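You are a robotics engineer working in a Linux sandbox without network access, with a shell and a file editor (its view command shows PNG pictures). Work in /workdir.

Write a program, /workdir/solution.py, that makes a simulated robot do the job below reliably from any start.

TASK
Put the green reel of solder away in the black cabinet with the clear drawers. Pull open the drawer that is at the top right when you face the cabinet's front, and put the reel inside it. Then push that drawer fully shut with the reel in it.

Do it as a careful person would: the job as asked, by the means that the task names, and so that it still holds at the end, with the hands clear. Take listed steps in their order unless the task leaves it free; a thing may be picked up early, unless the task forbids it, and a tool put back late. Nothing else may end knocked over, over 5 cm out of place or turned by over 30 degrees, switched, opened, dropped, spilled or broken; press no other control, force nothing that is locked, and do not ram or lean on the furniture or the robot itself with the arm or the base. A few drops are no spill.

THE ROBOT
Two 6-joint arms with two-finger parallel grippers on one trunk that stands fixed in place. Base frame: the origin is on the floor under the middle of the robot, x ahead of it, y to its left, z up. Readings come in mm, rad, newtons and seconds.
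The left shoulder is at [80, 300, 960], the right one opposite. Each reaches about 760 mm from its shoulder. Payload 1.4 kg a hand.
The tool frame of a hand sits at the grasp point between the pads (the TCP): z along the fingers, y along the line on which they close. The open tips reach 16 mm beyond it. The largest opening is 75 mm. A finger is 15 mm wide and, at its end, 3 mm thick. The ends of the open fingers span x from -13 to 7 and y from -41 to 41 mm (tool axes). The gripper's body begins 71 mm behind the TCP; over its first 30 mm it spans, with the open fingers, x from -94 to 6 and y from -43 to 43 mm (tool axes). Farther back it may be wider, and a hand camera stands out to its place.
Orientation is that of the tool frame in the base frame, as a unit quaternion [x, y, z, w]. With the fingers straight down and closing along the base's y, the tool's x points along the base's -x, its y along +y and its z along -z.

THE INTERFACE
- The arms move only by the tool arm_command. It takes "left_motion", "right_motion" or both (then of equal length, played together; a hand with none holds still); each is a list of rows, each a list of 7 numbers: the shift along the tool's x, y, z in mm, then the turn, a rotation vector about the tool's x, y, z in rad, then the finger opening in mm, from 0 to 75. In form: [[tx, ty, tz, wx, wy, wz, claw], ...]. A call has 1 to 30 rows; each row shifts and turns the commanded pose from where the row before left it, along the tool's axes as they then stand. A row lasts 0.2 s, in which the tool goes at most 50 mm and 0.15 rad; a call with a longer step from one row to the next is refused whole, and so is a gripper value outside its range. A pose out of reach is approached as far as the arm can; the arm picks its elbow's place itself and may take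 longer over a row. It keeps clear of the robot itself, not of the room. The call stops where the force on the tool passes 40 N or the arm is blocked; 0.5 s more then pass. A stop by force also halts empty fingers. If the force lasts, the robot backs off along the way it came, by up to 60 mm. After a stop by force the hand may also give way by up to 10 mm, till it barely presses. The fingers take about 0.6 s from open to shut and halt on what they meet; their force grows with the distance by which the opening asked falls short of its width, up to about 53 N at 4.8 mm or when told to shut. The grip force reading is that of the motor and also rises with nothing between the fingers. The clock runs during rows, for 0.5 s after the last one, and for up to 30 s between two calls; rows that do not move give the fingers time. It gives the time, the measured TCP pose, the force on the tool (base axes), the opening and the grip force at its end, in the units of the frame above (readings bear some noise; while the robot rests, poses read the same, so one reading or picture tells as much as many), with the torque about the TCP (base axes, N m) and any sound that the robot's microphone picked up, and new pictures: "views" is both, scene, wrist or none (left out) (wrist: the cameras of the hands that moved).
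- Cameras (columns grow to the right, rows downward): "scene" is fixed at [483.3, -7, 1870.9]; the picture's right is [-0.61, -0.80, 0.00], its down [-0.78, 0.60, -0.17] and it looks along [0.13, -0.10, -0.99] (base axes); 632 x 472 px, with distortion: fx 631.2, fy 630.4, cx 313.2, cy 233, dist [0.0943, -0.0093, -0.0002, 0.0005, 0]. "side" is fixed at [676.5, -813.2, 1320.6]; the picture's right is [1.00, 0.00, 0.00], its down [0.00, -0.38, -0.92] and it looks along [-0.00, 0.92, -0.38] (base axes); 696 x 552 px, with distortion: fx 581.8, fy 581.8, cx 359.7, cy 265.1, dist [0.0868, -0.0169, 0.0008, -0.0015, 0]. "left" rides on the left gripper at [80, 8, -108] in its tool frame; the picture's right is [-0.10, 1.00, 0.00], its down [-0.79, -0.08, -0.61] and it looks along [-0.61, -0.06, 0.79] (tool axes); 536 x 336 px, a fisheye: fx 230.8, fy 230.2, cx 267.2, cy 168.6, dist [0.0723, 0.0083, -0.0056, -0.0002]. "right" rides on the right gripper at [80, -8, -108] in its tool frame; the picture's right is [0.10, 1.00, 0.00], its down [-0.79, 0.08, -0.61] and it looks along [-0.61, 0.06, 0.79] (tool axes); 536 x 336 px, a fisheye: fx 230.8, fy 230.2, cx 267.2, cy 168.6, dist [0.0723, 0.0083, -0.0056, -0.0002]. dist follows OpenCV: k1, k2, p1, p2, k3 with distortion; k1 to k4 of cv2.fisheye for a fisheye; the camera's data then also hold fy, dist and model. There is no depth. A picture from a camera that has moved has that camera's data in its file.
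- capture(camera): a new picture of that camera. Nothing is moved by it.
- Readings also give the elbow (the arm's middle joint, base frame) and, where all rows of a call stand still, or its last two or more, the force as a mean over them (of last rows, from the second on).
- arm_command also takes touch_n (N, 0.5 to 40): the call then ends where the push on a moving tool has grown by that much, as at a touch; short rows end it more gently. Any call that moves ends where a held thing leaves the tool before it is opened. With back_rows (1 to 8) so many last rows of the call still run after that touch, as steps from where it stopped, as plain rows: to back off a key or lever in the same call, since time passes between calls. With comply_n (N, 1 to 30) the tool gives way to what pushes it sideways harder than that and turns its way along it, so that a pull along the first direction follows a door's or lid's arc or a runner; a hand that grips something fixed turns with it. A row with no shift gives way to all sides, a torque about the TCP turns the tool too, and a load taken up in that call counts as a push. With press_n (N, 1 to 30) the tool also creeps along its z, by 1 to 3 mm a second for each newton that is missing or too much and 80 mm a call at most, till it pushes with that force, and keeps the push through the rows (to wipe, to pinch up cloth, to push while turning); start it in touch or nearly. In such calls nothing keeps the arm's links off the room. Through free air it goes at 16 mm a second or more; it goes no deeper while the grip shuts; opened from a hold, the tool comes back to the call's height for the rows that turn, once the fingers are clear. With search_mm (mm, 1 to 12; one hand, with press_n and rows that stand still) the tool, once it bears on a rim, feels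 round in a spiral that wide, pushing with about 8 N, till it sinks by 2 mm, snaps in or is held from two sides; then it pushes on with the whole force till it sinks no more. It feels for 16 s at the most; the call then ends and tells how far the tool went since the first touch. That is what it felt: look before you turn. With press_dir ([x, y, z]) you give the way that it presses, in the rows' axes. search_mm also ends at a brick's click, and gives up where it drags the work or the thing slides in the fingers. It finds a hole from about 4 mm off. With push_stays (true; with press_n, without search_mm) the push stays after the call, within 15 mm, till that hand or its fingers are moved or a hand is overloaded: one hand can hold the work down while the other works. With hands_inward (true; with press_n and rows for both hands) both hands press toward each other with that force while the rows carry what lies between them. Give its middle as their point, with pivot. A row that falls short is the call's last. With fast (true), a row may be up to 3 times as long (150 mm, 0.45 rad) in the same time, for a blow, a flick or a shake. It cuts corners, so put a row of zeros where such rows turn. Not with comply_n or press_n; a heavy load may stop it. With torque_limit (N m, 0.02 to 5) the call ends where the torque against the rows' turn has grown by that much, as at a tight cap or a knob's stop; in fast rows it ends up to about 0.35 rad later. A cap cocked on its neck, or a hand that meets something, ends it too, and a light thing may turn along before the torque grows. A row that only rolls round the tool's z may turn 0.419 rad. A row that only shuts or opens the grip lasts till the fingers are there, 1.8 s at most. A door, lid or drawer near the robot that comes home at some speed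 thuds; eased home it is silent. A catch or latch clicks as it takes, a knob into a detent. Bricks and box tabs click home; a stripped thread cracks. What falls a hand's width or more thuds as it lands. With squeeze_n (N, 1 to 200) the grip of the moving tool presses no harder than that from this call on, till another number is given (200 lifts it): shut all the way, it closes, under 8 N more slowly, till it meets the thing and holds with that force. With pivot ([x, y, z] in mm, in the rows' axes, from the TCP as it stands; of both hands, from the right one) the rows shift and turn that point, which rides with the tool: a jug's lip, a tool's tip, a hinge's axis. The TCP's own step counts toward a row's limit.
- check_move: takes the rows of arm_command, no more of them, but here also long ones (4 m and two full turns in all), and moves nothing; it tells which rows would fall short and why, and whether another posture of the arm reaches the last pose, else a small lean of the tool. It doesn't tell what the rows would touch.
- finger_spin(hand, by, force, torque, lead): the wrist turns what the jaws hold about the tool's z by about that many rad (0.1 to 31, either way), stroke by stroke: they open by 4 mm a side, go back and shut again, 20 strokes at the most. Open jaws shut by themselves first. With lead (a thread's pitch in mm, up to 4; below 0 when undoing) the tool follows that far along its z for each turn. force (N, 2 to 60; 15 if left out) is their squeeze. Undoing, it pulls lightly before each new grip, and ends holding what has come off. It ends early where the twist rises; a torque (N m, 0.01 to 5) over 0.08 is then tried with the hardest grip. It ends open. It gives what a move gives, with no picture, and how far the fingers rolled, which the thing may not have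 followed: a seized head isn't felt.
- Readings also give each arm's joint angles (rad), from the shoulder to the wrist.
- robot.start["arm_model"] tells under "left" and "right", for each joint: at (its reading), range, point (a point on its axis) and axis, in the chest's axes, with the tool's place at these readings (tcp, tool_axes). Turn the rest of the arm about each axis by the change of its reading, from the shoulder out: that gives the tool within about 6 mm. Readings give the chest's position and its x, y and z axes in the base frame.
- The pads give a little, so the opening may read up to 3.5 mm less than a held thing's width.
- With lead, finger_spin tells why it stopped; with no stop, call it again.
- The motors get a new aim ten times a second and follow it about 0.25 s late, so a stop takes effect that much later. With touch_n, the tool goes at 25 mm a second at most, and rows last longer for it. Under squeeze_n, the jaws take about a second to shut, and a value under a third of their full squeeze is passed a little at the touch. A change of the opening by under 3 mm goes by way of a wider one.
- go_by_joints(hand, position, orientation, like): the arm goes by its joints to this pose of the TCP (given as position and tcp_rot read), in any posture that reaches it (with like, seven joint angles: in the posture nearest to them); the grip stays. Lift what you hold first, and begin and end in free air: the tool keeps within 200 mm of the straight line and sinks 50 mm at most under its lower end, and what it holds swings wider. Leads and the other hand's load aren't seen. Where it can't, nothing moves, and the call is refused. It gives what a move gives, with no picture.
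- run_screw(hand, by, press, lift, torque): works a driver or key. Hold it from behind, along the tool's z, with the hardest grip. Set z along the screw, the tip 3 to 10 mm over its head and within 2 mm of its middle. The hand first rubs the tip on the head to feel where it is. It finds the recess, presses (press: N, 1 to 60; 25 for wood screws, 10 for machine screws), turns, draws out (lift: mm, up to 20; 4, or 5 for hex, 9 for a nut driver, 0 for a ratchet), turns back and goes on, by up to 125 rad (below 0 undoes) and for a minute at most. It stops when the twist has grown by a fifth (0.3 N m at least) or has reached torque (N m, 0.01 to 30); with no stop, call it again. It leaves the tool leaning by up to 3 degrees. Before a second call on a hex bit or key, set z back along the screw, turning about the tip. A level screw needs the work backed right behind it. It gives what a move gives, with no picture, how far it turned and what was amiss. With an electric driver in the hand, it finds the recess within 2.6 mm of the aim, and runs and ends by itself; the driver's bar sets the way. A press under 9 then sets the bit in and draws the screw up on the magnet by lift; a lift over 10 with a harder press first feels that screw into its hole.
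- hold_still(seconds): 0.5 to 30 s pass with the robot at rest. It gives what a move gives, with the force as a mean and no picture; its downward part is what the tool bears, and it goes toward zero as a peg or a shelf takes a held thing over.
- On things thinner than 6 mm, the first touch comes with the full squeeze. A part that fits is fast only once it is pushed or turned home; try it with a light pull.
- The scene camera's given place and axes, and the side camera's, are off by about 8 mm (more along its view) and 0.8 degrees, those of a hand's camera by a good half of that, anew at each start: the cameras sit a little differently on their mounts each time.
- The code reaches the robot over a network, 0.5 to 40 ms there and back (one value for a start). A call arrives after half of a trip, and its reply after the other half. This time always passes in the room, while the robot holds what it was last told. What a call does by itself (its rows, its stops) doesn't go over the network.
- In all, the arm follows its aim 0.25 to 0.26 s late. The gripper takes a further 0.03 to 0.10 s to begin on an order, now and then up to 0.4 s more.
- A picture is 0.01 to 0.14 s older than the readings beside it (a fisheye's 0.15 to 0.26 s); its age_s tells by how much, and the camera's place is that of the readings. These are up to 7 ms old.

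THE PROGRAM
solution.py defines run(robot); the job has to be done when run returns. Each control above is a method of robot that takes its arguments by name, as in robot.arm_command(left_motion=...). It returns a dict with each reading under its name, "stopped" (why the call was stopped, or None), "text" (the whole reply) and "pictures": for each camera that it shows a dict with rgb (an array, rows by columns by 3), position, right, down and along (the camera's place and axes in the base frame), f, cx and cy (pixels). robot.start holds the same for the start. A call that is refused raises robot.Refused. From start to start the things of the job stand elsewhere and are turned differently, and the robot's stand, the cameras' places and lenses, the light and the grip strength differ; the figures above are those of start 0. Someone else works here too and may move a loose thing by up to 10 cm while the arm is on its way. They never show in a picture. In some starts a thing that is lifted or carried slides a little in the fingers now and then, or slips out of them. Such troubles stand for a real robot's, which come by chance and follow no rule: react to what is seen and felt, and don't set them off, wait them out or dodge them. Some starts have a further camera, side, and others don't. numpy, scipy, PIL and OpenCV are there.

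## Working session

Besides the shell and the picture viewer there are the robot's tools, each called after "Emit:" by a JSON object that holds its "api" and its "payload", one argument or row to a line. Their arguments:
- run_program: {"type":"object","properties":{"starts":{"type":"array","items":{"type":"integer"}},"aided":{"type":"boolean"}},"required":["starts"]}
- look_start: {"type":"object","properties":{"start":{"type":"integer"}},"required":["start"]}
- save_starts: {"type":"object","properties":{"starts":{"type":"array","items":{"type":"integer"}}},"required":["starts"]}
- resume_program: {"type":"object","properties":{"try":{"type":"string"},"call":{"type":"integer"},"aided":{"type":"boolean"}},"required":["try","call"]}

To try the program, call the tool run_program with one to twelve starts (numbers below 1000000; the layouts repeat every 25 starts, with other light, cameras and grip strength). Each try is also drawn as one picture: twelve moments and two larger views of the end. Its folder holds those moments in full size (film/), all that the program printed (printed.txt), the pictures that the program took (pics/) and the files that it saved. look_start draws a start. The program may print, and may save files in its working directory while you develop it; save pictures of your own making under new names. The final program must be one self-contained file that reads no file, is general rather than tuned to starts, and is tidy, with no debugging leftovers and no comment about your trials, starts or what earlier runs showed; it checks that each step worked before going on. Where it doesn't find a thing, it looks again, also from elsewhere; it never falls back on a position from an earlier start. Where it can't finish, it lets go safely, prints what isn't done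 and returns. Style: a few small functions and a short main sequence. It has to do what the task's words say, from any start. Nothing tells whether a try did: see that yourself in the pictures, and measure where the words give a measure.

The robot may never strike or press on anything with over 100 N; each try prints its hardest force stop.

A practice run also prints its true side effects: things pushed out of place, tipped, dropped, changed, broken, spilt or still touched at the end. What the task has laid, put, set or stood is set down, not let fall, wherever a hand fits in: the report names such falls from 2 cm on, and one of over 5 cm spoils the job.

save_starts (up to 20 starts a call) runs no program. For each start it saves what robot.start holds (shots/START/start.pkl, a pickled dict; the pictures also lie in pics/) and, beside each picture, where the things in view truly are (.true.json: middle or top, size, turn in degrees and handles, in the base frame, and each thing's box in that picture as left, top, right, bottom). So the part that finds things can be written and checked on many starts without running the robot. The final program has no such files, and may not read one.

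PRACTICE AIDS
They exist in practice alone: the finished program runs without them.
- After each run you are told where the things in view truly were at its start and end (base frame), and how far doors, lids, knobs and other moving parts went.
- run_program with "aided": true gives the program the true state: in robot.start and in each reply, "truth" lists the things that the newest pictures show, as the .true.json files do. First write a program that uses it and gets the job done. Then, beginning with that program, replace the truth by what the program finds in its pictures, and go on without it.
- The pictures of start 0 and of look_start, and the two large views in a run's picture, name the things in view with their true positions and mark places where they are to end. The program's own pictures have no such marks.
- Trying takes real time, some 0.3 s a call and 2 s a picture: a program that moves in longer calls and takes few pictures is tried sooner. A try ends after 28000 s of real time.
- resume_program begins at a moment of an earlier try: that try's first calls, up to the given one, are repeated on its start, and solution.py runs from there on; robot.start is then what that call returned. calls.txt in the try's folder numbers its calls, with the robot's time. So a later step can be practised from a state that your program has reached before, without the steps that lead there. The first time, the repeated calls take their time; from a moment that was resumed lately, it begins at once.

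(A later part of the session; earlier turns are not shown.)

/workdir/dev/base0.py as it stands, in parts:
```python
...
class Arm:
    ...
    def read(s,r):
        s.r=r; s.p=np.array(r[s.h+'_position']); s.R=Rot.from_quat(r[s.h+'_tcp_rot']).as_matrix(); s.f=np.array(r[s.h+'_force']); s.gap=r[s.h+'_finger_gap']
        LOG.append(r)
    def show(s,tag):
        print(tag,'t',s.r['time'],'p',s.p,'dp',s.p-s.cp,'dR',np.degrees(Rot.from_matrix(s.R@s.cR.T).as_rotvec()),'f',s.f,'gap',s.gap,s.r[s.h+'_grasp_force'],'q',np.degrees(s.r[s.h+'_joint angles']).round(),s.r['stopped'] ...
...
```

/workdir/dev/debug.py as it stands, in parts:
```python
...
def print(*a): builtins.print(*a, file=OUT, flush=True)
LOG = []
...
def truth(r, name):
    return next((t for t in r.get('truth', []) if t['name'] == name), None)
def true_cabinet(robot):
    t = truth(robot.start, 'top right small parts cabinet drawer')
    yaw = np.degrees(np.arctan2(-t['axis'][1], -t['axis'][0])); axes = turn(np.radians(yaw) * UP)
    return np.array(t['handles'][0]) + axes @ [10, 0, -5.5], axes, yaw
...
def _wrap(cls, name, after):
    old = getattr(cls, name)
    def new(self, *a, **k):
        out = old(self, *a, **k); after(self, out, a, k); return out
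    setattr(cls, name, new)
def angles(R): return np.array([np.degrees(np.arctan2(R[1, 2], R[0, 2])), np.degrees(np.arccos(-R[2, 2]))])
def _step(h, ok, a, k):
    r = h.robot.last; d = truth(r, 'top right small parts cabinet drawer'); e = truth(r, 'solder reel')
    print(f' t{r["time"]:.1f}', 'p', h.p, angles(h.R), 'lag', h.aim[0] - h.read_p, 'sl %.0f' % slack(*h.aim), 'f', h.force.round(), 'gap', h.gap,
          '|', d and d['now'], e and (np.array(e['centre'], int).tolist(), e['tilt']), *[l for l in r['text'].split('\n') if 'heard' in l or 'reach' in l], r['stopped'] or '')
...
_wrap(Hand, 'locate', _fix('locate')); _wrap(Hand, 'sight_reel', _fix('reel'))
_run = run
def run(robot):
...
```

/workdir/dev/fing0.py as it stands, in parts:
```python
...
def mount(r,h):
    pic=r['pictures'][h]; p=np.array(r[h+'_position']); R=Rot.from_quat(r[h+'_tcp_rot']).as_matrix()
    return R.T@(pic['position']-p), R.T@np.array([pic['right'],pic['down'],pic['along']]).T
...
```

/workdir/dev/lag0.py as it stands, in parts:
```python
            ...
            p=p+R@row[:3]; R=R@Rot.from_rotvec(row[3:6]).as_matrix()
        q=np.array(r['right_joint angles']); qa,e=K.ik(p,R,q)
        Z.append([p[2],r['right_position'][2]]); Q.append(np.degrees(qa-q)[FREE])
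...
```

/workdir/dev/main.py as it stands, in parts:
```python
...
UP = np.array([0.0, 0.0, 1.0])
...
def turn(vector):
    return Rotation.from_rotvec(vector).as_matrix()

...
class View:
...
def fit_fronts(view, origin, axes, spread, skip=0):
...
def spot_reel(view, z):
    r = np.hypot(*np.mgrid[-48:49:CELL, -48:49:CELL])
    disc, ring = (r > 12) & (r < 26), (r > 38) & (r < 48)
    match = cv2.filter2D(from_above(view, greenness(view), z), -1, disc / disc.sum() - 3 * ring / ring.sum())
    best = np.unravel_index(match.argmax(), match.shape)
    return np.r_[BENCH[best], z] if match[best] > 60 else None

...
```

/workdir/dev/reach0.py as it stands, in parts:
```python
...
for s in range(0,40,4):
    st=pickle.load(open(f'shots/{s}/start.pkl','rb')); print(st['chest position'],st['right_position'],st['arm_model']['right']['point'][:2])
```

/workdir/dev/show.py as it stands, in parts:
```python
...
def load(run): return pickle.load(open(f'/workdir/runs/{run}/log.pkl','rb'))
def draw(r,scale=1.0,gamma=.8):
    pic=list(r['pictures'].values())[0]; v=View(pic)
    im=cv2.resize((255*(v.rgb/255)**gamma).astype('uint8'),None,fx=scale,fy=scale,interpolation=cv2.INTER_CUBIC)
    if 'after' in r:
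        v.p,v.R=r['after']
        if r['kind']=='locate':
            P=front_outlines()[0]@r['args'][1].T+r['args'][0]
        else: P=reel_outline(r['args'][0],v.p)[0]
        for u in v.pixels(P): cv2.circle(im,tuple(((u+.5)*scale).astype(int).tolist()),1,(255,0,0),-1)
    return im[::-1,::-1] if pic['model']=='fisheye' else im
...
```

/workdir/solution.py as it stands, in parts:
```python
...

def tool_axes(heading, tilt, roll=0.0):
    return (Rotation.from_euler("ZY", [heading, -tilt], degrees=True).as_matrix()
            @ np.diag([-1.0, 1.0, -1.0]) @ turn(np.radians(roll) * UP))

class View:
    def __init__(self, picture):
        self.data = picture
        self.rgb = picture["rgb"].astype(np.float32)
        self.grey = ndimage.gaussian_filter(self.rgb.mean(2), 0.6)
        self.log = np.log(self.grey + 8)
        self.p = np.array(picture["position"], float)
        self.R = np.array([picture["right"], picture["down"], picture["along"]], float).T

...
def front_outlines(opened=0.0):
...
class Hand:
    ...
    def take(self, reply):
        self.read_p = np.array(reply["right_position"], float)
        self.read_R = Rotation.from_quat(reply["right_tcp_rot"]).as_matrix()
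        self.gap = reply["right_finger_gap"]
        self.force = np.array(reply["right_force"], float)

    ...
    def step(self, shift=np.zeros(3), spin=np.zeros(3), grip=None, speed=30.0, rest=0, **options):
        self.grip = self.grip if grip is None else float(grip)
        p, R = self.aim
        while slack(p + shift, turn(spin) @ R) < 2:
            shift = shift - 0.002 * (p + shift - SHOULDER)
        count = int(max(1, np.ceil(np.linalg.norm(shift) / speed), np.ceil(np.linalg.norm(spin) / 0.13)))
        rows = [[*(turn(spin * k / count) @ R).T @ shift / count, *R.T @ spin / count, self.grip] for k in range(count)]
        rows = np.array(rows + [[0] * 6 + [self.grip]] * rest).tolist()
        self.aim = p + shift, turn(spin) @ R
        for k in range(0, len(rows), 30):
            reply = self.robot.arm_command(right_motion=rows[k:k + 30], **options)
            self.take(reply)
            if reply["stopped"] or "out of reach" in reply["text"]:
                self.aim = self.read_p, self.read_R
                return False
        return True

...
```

View /workdir/pics/z.png

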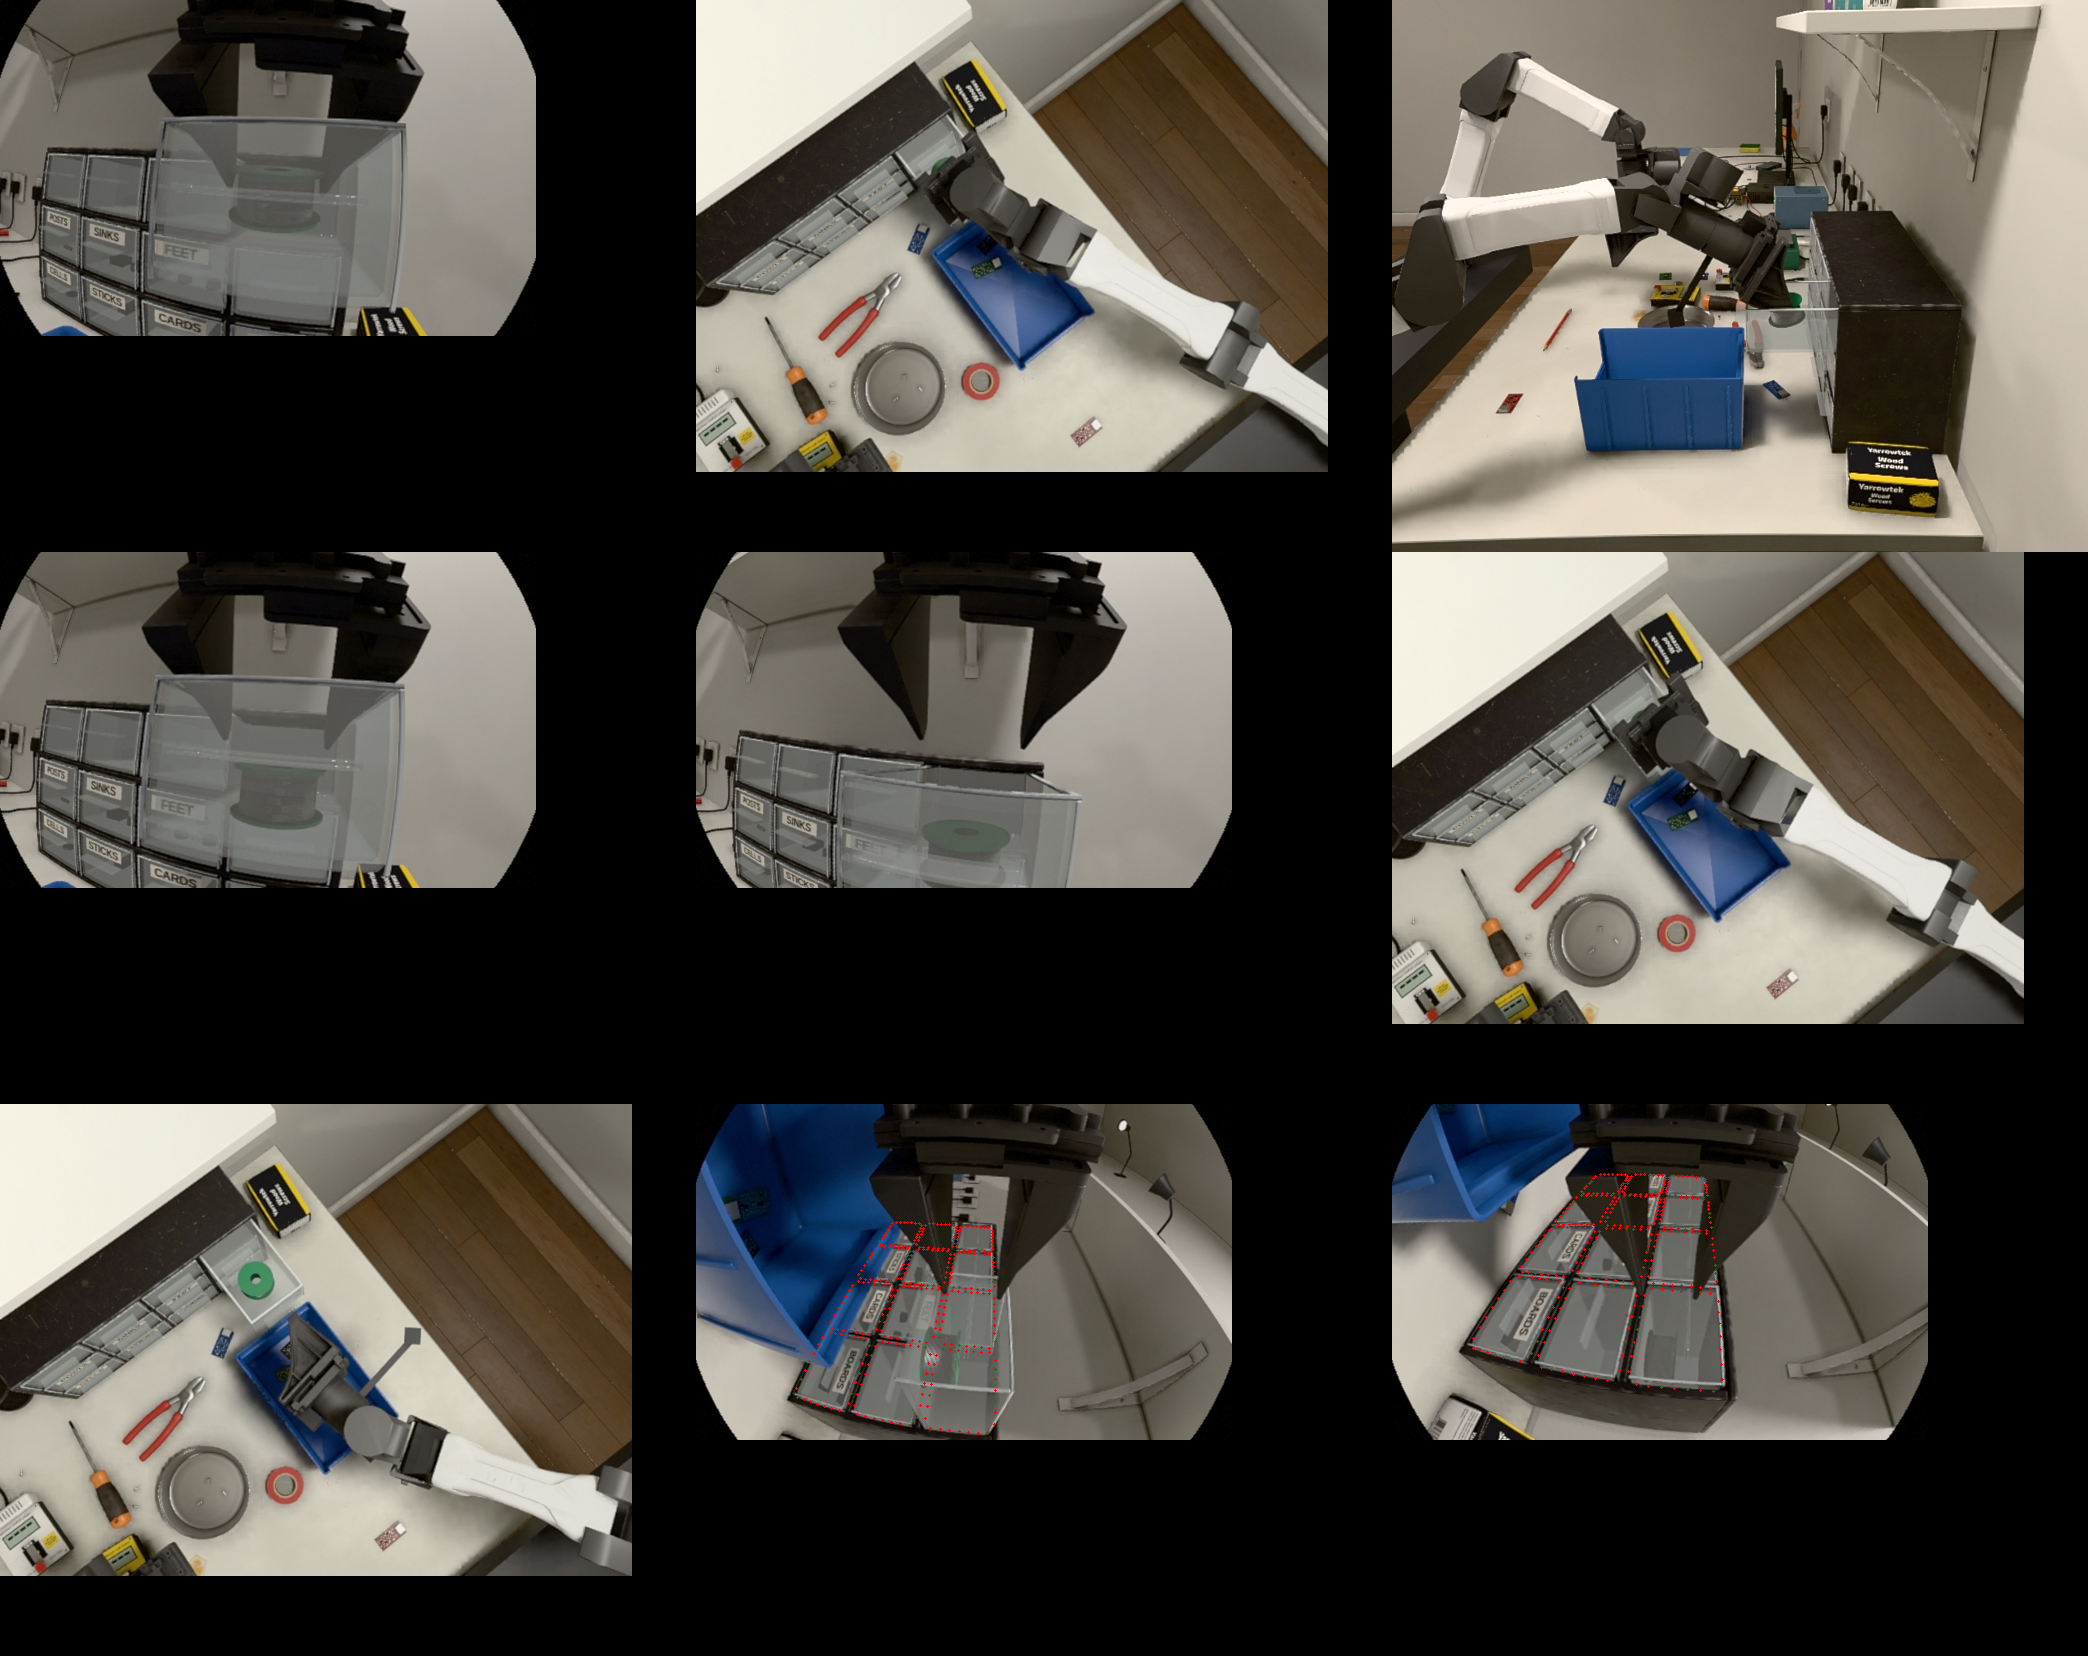

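```bash
cd /workdir; cat > dev/scene3.py <<'E'
import sys,pickle,json,time,os,glob
exec(open('/workdir/dev/main.py').read())
np.set_printoptions(precision=0,suppress=True,linewidth=200)
rng=np.random.default_rng(1); out=[]
for s in range(100):
    st=pickle.load(open(f'/workdir/shots/{s}/start.pkl','rb'))
    T={t['name']:t for t in json.load(open(f'/workdir/shots/{s}/pics/000_scene.true.json'))['things']}
    t=T['top right small parts cabinet drawer']; yaw=np.arctan2(-t['axis'][1],-t['axis'][0]); A=turn(yaw*UP); O=np.array(t['handles'][0])+A@[10,0,-5.5]
    d=rng.normal(size=3)*[10,10,8]+[0,0,10]; A2=turn(rng.normal()*.03*UP)@A
    v=View(st['pictures']['scene']); p0=spot_reel(v,768+d[2])
    shift,seen=fit_fronts(v,O+d,A2,np.array([18,18,8,.002,.002,.002]),28)
    v.p=v.p+shift[:3]; v.R=turn(shift[3:])@v.R; p=spot_reel(v,768+d[2])
    tr=A.T@(np.array(T['solder reel']['centre'])-O)
    out.append(f"{s} {seen.sum()} {(A2.T@(p0-O-d)-tr)[:2]} {(A2.T@(p-O-d)-tr)[:2]}")
for k in range(0,100,4): print(' | '.join(o.ljust(32) for o in out[k:k+4]))
E
python3 dev/scene3.py
```

```text
0 218 [ 17. -27.] [-2.  5.]      | 1 281 [-9. 13.] [-3.  4.]        | 2 265 [ -7. -15.] [-1. -0.]      | 3 227 [-5. -2.] [-3.  0.]       
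4 157 [-15.   6.] [-4. -5.]      | 5 251 [-10.   7.] [-1.  4.]      | 6 254 [-5. 20.] [-0. -1.]        | 7 299 [-12. -12.] [-1. -1.]     
8 271 [ 6. -7.] [0. 2.]          | 9 284 [12. 13.] [-0.  1.]        | 10 282 [-27.  28.] [-1. -1.]     | 11 270 [  2. -23.] [-1.  1.]    
12 213 [ -3. -34.] [-2. -2.]     | 13 260 [-20.  -7.] [-2.  2.]     | 14 223 [-11.  18.] [-2.  3.]     | 15 246 [ 11. -23.] [1. 4.]      
16 278 [-39.  10.] [-3.  3.]     | 17 247 [-4. 12.] [-2.  1.]       | 18 254 [22. 12.] [0. 0.]         | 19 265 [-15.  32.] [1. 0.]      
20 276 [-2. -1.] [-2.  2.]       | 21 262 [ 0. 10.] [0. 1.]         | 22 267 [1. 1.] [-4.  2.]         | 23 123 [  1. -21.] [4. 0.]      
24 201 [-9. 35.] [-1.  5.]       | 25 270 [ 7. -5.] [-2.  4.]       | 26 234 [ -5. -14.] [0. 4.]       | 27 282 [-37.   3.] [-1. -0.]    
28 214 [-12. -23.] [-4. -6.]     | 29 159 [9. 5.] [-1. -6.]         | 30 271 [-8. 15.] [-2.  3.]       | 31 196 [-29. -25.] [-3. -4.]    
32 230 [12. -8.] [-0.  1.]       | 33 279 [-12.   8.] [-0.  2.]     | 34 156 [-5. 16.] [2. 1.]         | 35 285 [8. 4.] [-2. -2.]        
36 255 [-1. 19.] [-1.  1.]       | 37 244 [-13.  17.] [-3.  3.]     | 38 231 [11. 24.] [-2.  4.]       | 39 267 [-24.  20.] [-3.  5.]    
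40 286 [-30.  -1.] [0. 2.]       | 41 278 [-20. -17.] [-3. -0.]     | 42 297 [-9. -2.] [-3. -0.]       | 43 304 [-7. -3.] [-4. -0.]      
44 292 [-31.  19.] [-2.  1.]     | 45 142 [-8. 19.] [-27.   6.]     | 46 222 [-30.  41.] [-3.  2.]     | 47 268 [24.  9.] [-1. -2.]      
48 294 [-24.  11.] [-4.  1.]     | 49 247 [-14.  -1.] [0. 2.]       | 50 181 [-32. -11.] [1. 1.]       | 51 283 [-7. -8.] [-0.  1.]      
52 183 [-4.  2.] [2. 2.]         | 53 294 [ 3. 14.] [-3.  3.]       | 54 236 [-16.  10.] [-1.  3.]     | 55 251 [6. 8.] [0. 2.]          
56 296 [ 0. 21.] [-4. -0.]       | 57 198 [-12.  13.] [-4. -4.]     | 58 259 [-13.  23.] [-1.  2.]     | 59 304 [22. -9.] [-2.  2.]      
60 297 [15. -1.] [-0.  1.]       | 61 272 [-18.  16.] [-0.  0.]     | 62 257 [ 0. -4.] [-2.  3.]       | 63 251 [ 1. 28.] [-2.  4.]      
64 233 [25. -0.] [-3.  5.]       | 65 157 [ 35. -16.] [-2. -2.]     | 66 208 [-15.   1.] [-5. -6.]     | 67 167 [4. 2.] [-3. -4.]        
68 280 [ 37. -34.] [1. 2.]       | 69 286 [-12.  21.] [-6.  2.]     | 70 299 [-17.  19.] [-2.  0.]     | 71 235 [  3. -16.] [-1.  4.]    
72 270 [4. 3.] [-2.  1.]         | 73 262 [-13.  -1.] [2. 1.]       | 74 302 [ 2. 35.] [-1.  2.]       | 75 271 [14.  5.] [-1.  1.]      
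76 234 [-8. 19.] [1. 7.]         | 77 240 [ 4. -1.] [-2.  2.]       | 78 156 [-14.  23.] [-4. -4.]     | 79 152 [-10.  40.] [-9. -0.]    
80 250 [-1.  3.] [-1.  0.]       | 81 236 [-32. -13.] [-2. -0.]     | 82 231 [ 16. -16.] [-1. -3.]     | 83 246 [-15.  15.] [0. 3.]      
84 246 [-11. -22.] [-2.  5.]     | 85 244 [ 14. -10.] [-3. -1.]     | 86 292 [-15. -18.] [-1.  1.]     | 87 281 [  8. -20.] [-4. -1.]    
88 247 [ -8. -13.] [1. 2.]       | 89 278 [-19.  19.] [-1.  1.]     | 90 289 [-21.   7.] [0. 1.]       | 91 252 [12. -5.] [-3.  1.]      
92 248 [-5.  3.] [-3.  1.]       | 93 156 [  4. -12.] [-2. -3.]     | 94 252 [ -9. -29.] [-2. -1.]     | 95 248 [ -3. -17.] [-2.  4.]    
96 259 [12. 22.] [-1.  4.]       | 97 290 [-28.  -1.] [-4.  0.]     | 98 216 [ 2. -2.] [-4. -5.]       | 99 271 [-24.  -8.] [-2.  1.]    
```

```bash
cd /workdir; cat > dev/main.py <<'E'
"""Put the green reel of solder into the cabinet's top right drawer and shut that drawer.

The right arm does the job. Its readings are only roughly true, so it works in the frame of the
cabinet and corrects its pose from its own camera before every fine move. Lengths are in mm.
"""
import cv2
import numpy as np
from scipy import ndimage
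from scipy.optimize import least_squares
from scipy.spatial.transform import Rotation

UP = np.array([0.0, 0.0, 1.0])

# The cabinet's frame lies in the middle of the top right drawer's front: x inward, y left, z up.
COLUMNS, ROWS, PITCH_Y, PITCH_Z = 4, 3, 102.0, 77.5
FRONT_W, FRONT_H, BARS_X = 95.0, 70.0, 6.0
TAB_Z, RIM_Z, FLOOR_Z, BENCH_Z, TRAVEL = 5.5, 35.0, -29.5, -195.5, 125.0
REEL_R, REEL_H, FLANGE, BIN_H = 27.0, 28.0, 2.0, 125.0
SAFE_Z = 100.0

# The robot: its six moving joints, their dead band, and its hand in tool axes.
JOINTS = [0, 1, 3, 4, 5, 6]
PLAY = np.radians([0.1, 0.75, 0.45, 0.45, 0.2, 0.1])
LEAST_ELBOW = np.radians(28)
TIP = 16.0
GRIP_POINT = np.array([0.0, 0.0, 6.0])
FINGER_EDGES = [([8.45, 6.2, -14.2], [8.67, 18.45, -44.3], 1, 10),
                ([-2.5, -1.17, 12.1], [-36.3, 0.56, -25.0], -1, 10),
                ([8.23, 1.55, 12.1], [8.21, 4.54, -3.9], 1, 5)]
HAND = np.array([[x, side * y, z] for side in (1, -1) for x, y, z in [
    (8, 39, 16), (-5, 39, 16), (8, 43, -14), (-30, 41, -18), (8, 57, -50), (-45, 57, -50), (-94, 50, -50),
    (6, 43, -100), (-94, 43, -100), (45, 15, -108), (93, 21, -95), (93, 21, -121),
    (-130, 35, -135), (-130, 35, -200), (-5, 40, -200)]], float)

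CELL = 3.0
BENCH = np.moveaxis(np.mgrid[200:1000:CELL, -600:600:CELL], 0, 2)


class Unfinished(Exception):
    """The job cannot be carried on."""


# Geometry

def turn(vector):
    return Rotation.from_rotvec(vector).as_matrix()


def turn_between(a, b):
    return Rotation.from_matrix(b @ a.T).as_rotvec()


def tool_axes(heading, tilt, roll=0.0):
    """Fingers tilted from straight down toward a heading, then rolled about their length (degrees)."""
    lean = Rotation.from_euler("ZY", [heading, -tilt], degrees=True).as_matrix()
    return lean @ np.diag([-1.0, 1.0, -1.0]) @ turn(np.radians(roll) * UP)


class Frame:
    """An upright frame."""

    def __init__(self, origin, yaw):
        self.origin, self.yaw, self.axes = origin, yaw, turn(np.radians(yaw) * UP)

    def at(self, *point):
        return self.origin + self.axes @ point

    def local(self, points):
        return (points - self.origin) @ self.axes


def clearance(points, boxes):
    """The least distance of points from boxes, each given as a frame and its half sizes."""
    gaps = [np.abs(frame.local(points)) - half for frame, half in boxes]
    return min((np.linalg.norm(np.maximum(gap, 0), axis=-1) + np.minimum(gap.max(-1), 0)).min() for gap in gaps)


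# Fitting outlines to pictures

class View:
    """A picture and its camera. A shift (move, turn about the pivot) displaces what the camera sees."""

    def __init__(self, picture):
        self.lens = picture
        self.rgb = picture["rgb"].astype(np.float32)
        self.grey = ndimage.gaussian_filter(self.rgb.mean(2), 0.6)
        self.log = np.log(self.grey + 8)
        self.p = self.pivot = np.array(picture["position"], float)
        self.R = np.array([picture["right"], picture["down"], picture["along"]], float).T

    def pixels(self, points, shift=np.zeros(6)):
        c = ((points - self.pivot) @ turn(-shift[..., 3:]) + shift[..., None, :3] + self.pivot - self.p) @ self.R
        lens, k = self.lens, self.lens["dist"]
        r = np.hypot(c[..., 0], c[..., 1]) + 1e-9
        if lens["model"] == "fisheye":
            a, terms = np.arctan2(r, c[..., 2]), [k[3], k[2], k[1], k[0], 1]
        else:
            a, terms = r / np.maximum(c[..., 2], 0.3 * r), [k[4], k[1], k[0], 1]
        scale = a * np.polyval(terms, a * a) / r
        return c[..., :2] * scale[..., None] * [lens["f"], lens["fy"]] + [lens["cx"], lens["cy"]]

    def corrected(self, p, R, shift):
        """Where a pose that rides with the camera truly is, if things appear displaced by this shift."""
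        back = turn(-shift[3:])
        return self.pivot + back @ (p - self.pivot - shift[:3]), back @ R


def sample(image, pixels):
    return ndimage.map_coordinates(image, [pixels[..., 1], pixels[..., 0]], order=1, cval=np.nan)


def search(score, spread, trials=None):
    """The best-scoring shift, by random trials that narrow down on the best ones."""
    rng = np.random.default_rng(0)
    trials = rng.normal(size=(5000, 6)) * spread if trials is None else trials
    for narrowing in 0.6 ** np.arange(1, 9):
        best = trials[np.argsort(-score(trials))[:40]]
        trials = np.r_[best, np.repeat(best, 12, 0) + rng.normal(size=(480, 6)) * spread * narrowing]
    return best[0]


def edge_normals(view, outline, shift=np.zeros(6)):
    """An outline is points, directions along it, and directions toward its light side."""
    points, along, light = outline
    at = view.pixels(points, shift)
    tangent = view.pixels(points + along, shift) - at
    normal = np.c_[tangent[:, 1], -tangent[:, 0]] / np.linalg.norm(tangent, axis=1)[:, None]
    return at, normal * np.sign(((view.pixels(points + light, shift) - at) * normal).sum(1))[:, None]


def fit_edges(view, image, outline, shift, spread):
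    """Refine a shift on the image's edges; also gives the share of the outline that is confirmed."""
    for reach in (4, 3, 2):
        at, normal = edge_normals(view, outline, shift)
        steps = np.arange(-reach, reach + 0.1, 0.2)
        line, half = at[:, None] + steps[:, None] * normal[:, None], 0.75 * normal[:, None]
        rise = np.nan_to_num(sample(image, line + half) - sample(image, line - half))
        peak = rise.argmax(1)
        seen = (rise.max(1) > 12) & (peak > 0) & (peak < len(steps) - 1)
        found = at + steps[peak][:, None] * normal

        def misses(trial):
            return ((view.pixels(outline[0], trial) - found) * normal).sum(1)[seen]

        shift = least_squares(lambda s: np.r_[misses(s) / 0.6, s / spread], shift, loss="soft_l1", x_scale=spread).x
    return shift, (np.abs(misses(shift)) < 1).sum() / len(seen)


def fit_silhouette(view, image, outline, spread):
    _, normal = edge_normals(view, outline)
    soft = np.log(ndimage.gaussian_filter(image, 0.7) + 8)

    def score(shifts):
        at = view.pixels(outline[0], shifts)
        return np.nansum(np.clip(sample(soft, at + 2 * normal) - sample(soft, at - 2 * normal), -0.1, 1.0), -1)

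    return fit_edges(view, image, outline, search(score, spread), spread)


def finger_outline(gap):
    rows = [np.array([point + [0, gap / 2, 0], np.subtract(b, a) / 30, [0, outward, 0]]) * [1, side, 1]
            for side in (1, -1) for a, b, outward, count in FINGER_EDGES for point in np.linspace(a, b, count)]
    return np.swapaxes(rows, 0, 1)


# Seeing the cabinet

def fronts_outline(cabinet):
    """The edges between the drawer fronts and the black bars, but for the top right drawer's."""
    rows = []
    for column, row in list(np.ndindex(COLUMNS, ROWS))[1:]:
        middle = np.array([BARS_X, column * PITCH_Y, -row * PITCH_Z])
        for side in (1, -1):
            for t in np.linspace(-0.4, 0.4, 7):
                rows.append([middle + [0, side * FRONT_W / 2, t * FRONT_H], [0, 0, 1], [0, -side, 0]])
                rows.append([middle + [0, t * FRONT_W, side * FRONT_H / 2], [0, 1, 0], [0, 0, -side]])
    outline = np.swapaxes(rows, 0, 1) @ cabinet.axes.T
    outline[0] += cabinet.origin
    return outline


def bars_score(view, outline, every=3, width=3):
    """Scores shifts by how much darker the picture is on the bars than on the fronts beside them."""
    points, _, light = outline[:, ::every]
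    bars = ndimage.gaussian_filter(ndimage.minimum_filter(view.log, width), 1)

    def score(shifts):
        contrast = (sample(view.log, view.pixels(points + 12 * light, shifts))
                    - sample(bars, view.pixels(points - 3.5 * light, shifts)))
        return np.nansum(np.clip(contrast, -0.2, 0.8), -1)

    return score


def fit_fronts(view, cabinet, spread):
    outline, spread = fronts_outline(cabinet), np.repeat(spread, 3)
    return fit_edges(view, view.grey, outline, search(bars_score(view, outline), spread), spread)


def spot_cabinet(view):
    raise NotImplementedError


# Seeing the reel and the bin beside it

def greenness(view):
    r, g, b = np.moveaxis(ndimage.gaussian_filter(view.rgb, (0.6, 0.6, 0)), 2, 0)
    return 255 * np.clip(np.minimum(g - r, 2 * (g - b)) / (g + 15), 0, 0.5)


def reel_outline(top, camera):
    """The top flange's rim and the near side of the bottom flange."""
    angles = np.linspace(0, 2 * np.pi, 40, endpoint=False)
    out = np.c_[np.cos(angles), np.sin(angles), 0 * angles]
    facing = out[:, :2] @ (camera - top)[:2] / np.hypot(*(camera - top)[:2])
    drop = np.r_[FLANGE * (facing > 0), np.full((facing > 0.3).sum(), REEL_H)]
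    out = np.r_[out, out[facing > 0.3]]
    return np.array([top + REEL_R * out - drop[:, None] * UP, np.cross(UP, out), -out])


def from_above(view, image, z):
    """The image laid out on the level plane at height z."""
    return np.nan_to_num(sample(image, view.pixels(np.dstack([BENCH, np.full(BENCH.shape[:2], z)]))))


def spot_reel(view, z):
    """The middle of a green disc of the reel's size at height z, or None."""
    r = np.hypot(*np.mgrid[-48:49:CELL, -48:49:CELL])
    disc, ring = (r > 12) & (r < 26), (r > 38) & (r < 48)
    match = cv2.filter2D(from_above(view, greenness(view), z), -1, disc / disc.sum() - 3 * ring / ring.sum())
    best = np.unravel_index(match.argmax(), match.shape)
    return np.r_[BENCH[best], z] if match[best] > 60 else None


def spot_bin(view, z):
    """A list with the box round the blue bin that stands at height z, if there is one."""
    r, g, b = np.moveaxis(ndimage.gaussian_filter(view.rgb / np.percentile(view.rgb, 75, (0, 1)), (1, 1, 0)), 2, 0)
    blue = ndimage.binary_fill_holes((b - np.maximum(r, g) > 0.07 * (b + 0.1)) & (b > 0.25)).astype(float)
    covered = np.minimum(from_above(view, blue, z), from_above(view, blue, z + BIN_H)) > 0.5
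    parts, count = ndimage.label(ndimage.binary_opening(covered, iterations=6))
    if not count:
        return []
    middle, size, yaw = cv2.minAreaRect(BENCH[parts == np.bincount(parts[parts > 0]).argmax()].astype(np.float32))
    return [(Frame(np.r_[middle, z], yaw), np.r_[np.divide(size, 2) + CELL, BIN_H])]


# The right arm

class Arm:
    """p and R are the best guess of the tool's true pose: its reading plus the error last seen."""

    def __init__(self, robot):
        self.robot = robot
        model, chest = robot.start["arm_model"]["right"], np.array(robot.start["chest position"])
        self.home, self.points, self.axes, limits = (np.array(model[key])[JOINTS]
                                                     for key in ("at", "point", "axis", "range"))
        self.points += chest
        self.tool = model["tcp"] + chest, Rotation.from_matrix(np.transpose(model["tool_axes"])).as_matrix()
        self.limits = limits.T + [[0.05], [-0.05]]
        self.limits[0, 2] = LEAST_ELBOW
        self.error = np.zeros(3), np.eye(3)
        self.take(robot.start)
        self.command, self.way, self.opening = self.joints, np.zeros(6), 75.0
        self.mount = self.find_mount(View(robot.start["pictures"]["right"]))

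    def take(self, reply):
        self.joints = np.array(reply["right_joint angles"])[JOINTS]
        self.read = np.array(reply["right_position"]), Rotation.from_quat(reply["right_tcp_rot"]).as_matrix()
        self.gap, self.heard = reply["right_finger_gap"], str(reply.get("heard"))

    @property
    def p(self):
        return self.read[0] + self.error[0]

    @property
    def R(self):
        return self.error[1] @ self.read[1]

    def bearing(self, p):
        return np.degrees(np.arctan2(*(p - self.points[0])[1::-1]))

    def find_mount(self, view):
        """The camera's true pose in tool axes, from how it sees the fingers."""
        view.p, view.R = (view.p - self.p) @ self.R, self.R.T @ view.R
        view.pivot = view.p
        shift, share = fit_silhouette(view, view.grey, finger_outline(self.gap), np.repeat([4, 0.004], 3))
        return view.corrected(view.p, view.R, shift * (share > 0.5))

    def forward(self, joints):
        p, R = self.tool
        for point, spin in zip(self.points[::-1], turn(self.axes * (joints - self.home)[:, None])[::-1]):
            p, R = point + spin @ (p - point), spin @ R
        return p, R

    def inverse(self, p, R, near):
        """Joint angles for a true pose. Where the arm is too short, the hand's tilt gives way."""
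        p, R = p - self.error[0], self.error[1].T @ R

        def misses(joints):
            at, axes = self.forward(joints)
            return np.r_[at - p, turn_between(R, axes) @ R * [300, 10, 300]]

        return least_squares(misses, np.clip(near, *self.limits), bounds=self.limits, xtol=1e-5).x

    def send(self, rows, **options):
        for first in range(0, len(rows), 30):
            reply = self.robot.arm_command(right_motion=[[*map(float, row), self.opening] for row in rows[first:first + 30]],
                                           **options)
            self.take(reply)
            if reply["stopped"] or "out of reach" in reply["text"]:
                self.command, self.way = self.joints, np.zeros(6)
                return False
        return True

    def rows_to(self, command):
        poses = [self.forward(joints) for joints in (self.command, command)]
        count = 1 + int(max(np.linalg.norm(poses[1][0] - poses[0][0]) / 45,
                            np.linalg.norm(turn_between(poses[0][1], poses[1][1])) / 0.13))
        poses = [self.forward(joints) for joints in np.linspace(self.command, command, count + 1)]
        self.command = command
        return [np.r_[(p1 - p0) @ R0, turn_between(R0, R1) @ R0] for (p0, R0), (p1, R1) in zip(poses, poses[1:])]

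    def move(self, p, R, speed=25):
        """Ease along a straight line; a joint that turns back is first taken across its dead band."""
        spin = turn_between(self.R, R)
        count = 1 + int(1.5 * max(np.linalg.norm(p - self.p) / speed, np.linalg.norm(spin) / 0.13))
        joints, rows = self.inverse(self.p, self.R, self.joints), []
        for part in (1 - np.cos(np.pi * np.arange(1, count + 1) / count)) / 2:
            step = self.inverse(self.p + part * (p - self.p), turn(part * spin) @ self.R, joints) - joints
            way = np.clip(self.way + step / np.radians(0.08), -1, 1)
            rows += self.rows_to(self.command + step + PLAY * (way - self.way))
            joints, self.way = joints + step, way
        return self.send(rows)

    def go(self, p, R, within=15, speed=25):
        """Move and correct until the tool is that near; False if it was stopped or doesn't get there."""
        for _ in range(5):
            if not self.move(p, R, speed):
                return False
            if np.linalg.norm(p - self.p) < within:
                return True
        return np.linalg.norm(p - self.p) < 2 * within

    def grip(self, opening, **options):
        self.opening = float(opening)
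        self.send([np.zeros(6)] * 5, **options)

    def view(self):
        view = View(self.robot.capture(camera="right")["pictures"]["right"])
        view.p, view.R, view.pivot = self.p + self.R @ self.mount[0], self.R @ self.mount[1], self.p
        return view

    def correct(self, view, shift):
        p, R = view.corrected(self.p, self.R, shift)
        self.error = p - self.read[0], R @ self.read[1].T

    def locate(self, cabinet, spread):
        view = self.view()
        shift, share = fit_fronts(view, cabinet, spread)
        if share > 0.25:
            self.correct(view, shift)
        return share

    def sight_reel(self, top, spread):
        view = self.view()
        shift, share = fit_silhouette(view, greenness(view), reel_outline(top, view.p), np.repeat(spread, 3))
        if share > 0.5:
            self.correct(view, shift)
        return share


def plan_pick(arm, top, boxes):
    """The hand's axes and the way in that keep the hand clearest of the boxes."""
    plans = []
    for lean in range(-40, 61, 5):
        for tilt, back in ((42, 70), (42, 140), (47, 110), (52, 140)):
            heading = arm.bearing(top) + lean
            R, way = tool_axes(heading, tilt), Frame(np.zeros(3), heading).at(-back, 0, 135)
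            path = top + np.r_[np.linspace(0 * way, way, 10), np.linspace(way, way + 130 * UP, 6)]
            room = clearance(path[:, None] + (HAND - GRIP_POINT) @ R.T, boxes)
            plans.append((min(room, 30) - 0.12 * abs(lean) - 0.3 * (tilt - 42) - back / 40, room, R, way))
    for _, room, R, way in sorted(plans, key=lambda plan: -plan[0]):
        if arm.inverse(top + 10 * UP - R @ GRIP_POINT, R, arm.joints)[2] > LEAST_ELBOW + 0.02:
            return room, R, way

E
cat > dev/exp3.py <<'E'
def run(robot):
    O, A, yaw = true_cabinet(robot)
    cab = Frame(O, yaw)
    h = Arm(robot)
    h.go(np.array([430, -300, 1020.]), tool_axes(0, 45))
    h.go(np.array([470, 0, 1040.]), tool_axes(0, 50))
    h.view()
    scene = View(robot.start['pictures']['scene'])
    shift, share = fit_fronts(scene, cab, [18, .002]); scene_pose = scene.corrected(scene.p, scene.R, shift)
    lean = np.clip((h.bearing(O) - yaw) / 2, -30, 30)
    R = tool_axes(yaw + lean, 90, -90 if lean < 15 else 90)
    h.opening = 44.
    h.go(cab.at(-130, 0, 25), R)
    h.locate(cab, [15, .05])
    h.go(cab.at(-55, 0, TAB_Z), R, within=3)
    h.locate(cab, [5, .02])
    h.go(cab.at(-TIP, 0, TAB_Z), R, within=2, speed=10)
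    front_error = h.error
    h.grip(0, squeeze_n=200)
    p0 = h.p
    h.move(p0 - 115 * A[:, 0], h.R, speed=20)
    for k in range(8):
        p1 = h.p
        h.move(p1 - 6 * A[:, 0], h.R)
        if (p1 - h.p) @ A[:, 0] < 2.5: break
    h.grip(44)
    h.go(cab.at(-190, 0, TAB_Z), R)
    side = h.bearing(O) - yaw > 40
    X, Y, hd = (-62, 8, 85) if side else (-77, 0, 3)
    Rp = tool_axes(yaw + hd, 45)
    h.go(cab.at(-190, 0, SAFE_Z), R)
    h.go(cab.at(-165, Y, SAFE_Z), Rp)
    h.locate(cab, [12, .05])
    if not side:
        h.go(cab.at(-100, Y, 75), Rp)
        h.locate(cab, [6, .02])
    else:
        h.go(cab.at(-150, Y, 70), Rp)
        h.locate(cab, [6, .02])
    place_error = h.error
    h.go(cab.at(-165, Y, SAFE_Z), Rp)
    table = O[2] + BENCH_Z
    for attempt in range(5):
        h.error = place_error; h.opening = 70.
        h.go(np.array([430, -400, O[2] + SAFE_Z]), tool_axes(0, 50))
        scene = View(robot.capture(camera='scene')['pictures']['scene']); scene.p, scene.R = scene_pose
        top = spot_reel(scene, O[2] + FLOOR_Z + REEL_H)
        if top is not None and abs(cab.local(top) - [-62, 0, 0])[:2].max() < 45:
            print('INSIDE', cab.local(top)); break
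        top = spot_reel(scene, table + REEL_H)
        print('scene reel', top)
        if top is None: return
        boxes = spot_bin(scene, table) + [(Frame(cab.at(-72, 0, 0), yaw), [73, 48, 35]), (Frame(cab.at(80, 153, -76), yaw), [100, 207, 120])]
        room, Rk, way = plan_pick(h, top, boxes)
        print('plan', room, angles(Rk), way)
        at = top - UP - Rk @ GRIP_POINT
        h.go(at + way + 130 * UP, Rk)
        h.go(at + way, Rk)
        robot.capture(camera='scene')
        ok = h.sight_reel(top, [12, .01]) > 0.5
        for part, within in ((0.5, 5), (0.18, 3), (0, 1.5)):
            if not ok: break
            h.go(at + part * way, Rk, within=within, speed=20)
            ok = h.sight_reel(top, [5, .01]) > 0.5
        if ok and np.linalg.norm(at - h.p) > 2: h.go(at, Rk, within=1.5)
        if not ok:
            h.go(at + way, Rk); h.go(at + way + 130 * UP, Rk)
            continue
        h.grip(0, squeeze_n=25); h.view()
        ok = h.go(at + way, Rk, speed=20); h.view()
        h.go(at + way + 130 * UP, Rk)
        if h.gap < 45: continue
        h.error = place_error
        spot = lambda Z: cab.at(X, Y, Z) - tool_axes(yaw + hd, 56) @ GRIP_POINT
        h.go(spot(SAFE_Z), Rp, within=5); h.view()
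        if h.gap < 45: continue
        h.go(spot(70), Rp, within=3, speed=10)
        if h.gap < 45: continue
        h.move(spot(36), Rp, speed=8)
        for k in range(10):
            z = cab.local(h.p + h.R @ GRIP_POINT)[2]
            h.move(spot(z - 7), Rp, speed=6)
            if z - cab.local(h.p + h.R @ GRIP_POINT)[2] < 2.5: break
        print('PLACE', cab.local(h.p + h.R @ GRIP_POINT), 'true', cab.local(np.array(truth(robot.last, 'solder reel')['centre'])))
        h.view()
        h.grip(59)
        h.go(spot(SAFE_Z), Rp, speed=15)
    h.error = front_error; h.opening = 44.
    h.go(cab.at(-190, 0, SAFE_Z), R)
    h.go(cab.at(-175, 0, TAB_Z), R, within=4)
    h.locate(cab, [8, .02])
    h.go(cab.at(-50, 0, TAB_Z), R, within=5, speed=15)
    h.locate(cab, [5, .02])
    h.move(cab.at(-28, 0, TAB_Z), R, speed=6)
    for k in range(10):
        x = cab.local(h.p)[0]
        h.move(cab.at(x + 4, 0, TAB_Z), R)
        if 'click' in h.heard: print('CLICK', cab.local(h.p))
        if cab.local(h.p)[0] - x < 1.5 and x > -25: break
    print('SHUT', cab.local(h.p))
    h.go(cab.at(-90, 0, TAB_Z), R)
    h.locate(cab, [6, .02])
E
python3 - <<'E'
s=open('/workdir/dev/debug.py').read()
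a=s.index('def _step'); b=s.index('_run = run')
s=s[:a]+'''def _send(h, ok, a, k):
    r = h.robot.last; d = truth(r, 'top right small parts cabinet drawer'); e = truth(r, 'solder reel')
    print(f' t{r["time"]:.1f}', 'p', h.p, angles(h.R).round(), 'miss', h.p - getattr(h, 'goal', h.p), 'lag', np.degrees(h.command - h.joints), 'f', np.round(r['right_force']), 'gap', h.gap,
          '|', d and d['now'], e and (np.array(e['centre'], int).tolist(), e['tilt']), *[l for l in r['text'].split('\\n') if 'heard' in l or 'reach' in l], r['stopped'] or '')
_wrap(Arm, 'send', _send)
_move = Arm.move
def _m(h, p, R, *a, **k):
    h.goal = p
    return _move(h, p, R, *a, **k)
Arm.move = _m
def _view(h, v, a, k): LOG[-1].update(view=(v.p, v.R), hand=(h.p, h.R), read=h.read, gap=h.gap, t=h.robot.last['time'], mount=h.mount, truth=h.robot.last.get('truth'))
_wrap(Arm, 'view', _view)
def _fix(name):
    def f(h, out, a, k):
        first = (a[0].origin, a[0].yaw) if name == 'locate' else a[0]
        LOG[-1].update(kind=name, args=(first, a[1]), after=(h.p + h.R @ h.mount[0], h.R @ h.mount[1]))
        print(name, len(LOG) - 1, np.round(out, 2), 'offset', h.error[0], 'twist', np.degrees(Rotation.from_matrix(h.error[1]).as_rotvec()), 'p', h.p)
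    return f
_wrap(Arm, 'locate', _fix('locate')); _wrap(Arm, 'sight_reel', _fix('reel'))
'''+s[b:]
open('/workdir/dev/debug.py','w').write(s)
s=open('/workdir/dev/show.py').read()
s=s.replace("front_outlines()[0]@r['args'][1].T+r['args'][0]","fronts_outline(Frame(*r['args'][0]))[0]")
open('/workdir/dev/show.py','w').write(s)
E
cat dev/main.py dev/exp3.py dev/debug.py > solution.py
cat > dev/t1.py <<'E'
import pickle,time
exec(open('/workdir/dev/main.py').read())
np.set_printoptions(precision=1,suppress=True,linewidth=200)
class Fake:
    def __init__(s,k): s.start=pickle.load(open(f'/workdir/shots/{k}/start.pkl','rb'))
    def arm_command(s,right_motion):
        a=np.array(right_motion); print(len(a),np.linalg.norm(a[:,:3],axis=1).max(),np.linalg.norm(a[:,3:6],axis=1).max())
        p,R=h.forward(h.command); q=np.zeros(7); q[JOINTS]=h.command
        return {'stopped':None,'text':'','right_joint angles':q,'right_position':p,'right_tcp_rot':Rotation.from_matrix(R).as_quat(),'right_finger_gap':75}
for k in (0,1,3):
    h=Arm(Fake(k)); print(h.mount[0])
for p,R in [([430,-300,1020.],tool_axes(0,45)),([657,-73,960.],tool_axes(9,90,-90)),([620,-73,1035.],tool_axes(3,45)),([705,-73,1035.],tool_axes(3,45)),([705,-73,955.],tool_axes(3,45)),([675,-63,955.],tool_axes(40,45))]:
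    t=time.time(); h.move(np.array(p),R); print(h.p,np.degrees([np.arctan2(h.R[1,2],h.R[0,2]),np.arccos(-h.R[2,2])]),np.degrees(h.joints),round(time.time()-t,2))
E
python3 dev/t1.py
```

```text
[  78.2   -2.2 -103. ]
[  74.8   -8.4 -107.5]
[  83.9   -5.3 -105.3]
10 21.54580294411871 0.12135811040686671
[ 429.2 -299.8 1022.5] [-0.2 45.8] [  0.2  -9.7 113.2  30.7  90.3   0.2] 0.05
24 24.05582589993903 0.12785875948585285
[659.6 -71.3 950.5] [ 9.3 89.4] [ 29.8  52.9  92.3 -54.6 110.5 -90.2] 0.1
24 19.49202487047242 0.1260644850467342
[ 615.8  -76.2 1047.9] [ 3.1 50.3] [ 25.6  50.3  28.   53.7 107.1  15.3] 0.12
6 22.288513416824834 0.07471142192370417
[ 708.6  -72.8 1020.7] [ 2.5 66.6] [ 23.4  60.3  28.   26.5 109.1   8. ] 0.02
5 20.27722692209042 0.04102671563679639
[702.3 -72.8 952.1] [ 3.3 58.1] [ 22.8  65.1  28.   30.3 106.5  10.7] 0.02
8 17.413045436850993 0.1246408445415285
[675.  -63.2 971.5] [39.6 54.8] [ 17.5  61.5  28.   37.8  72.1 -14.1] 0.04
```

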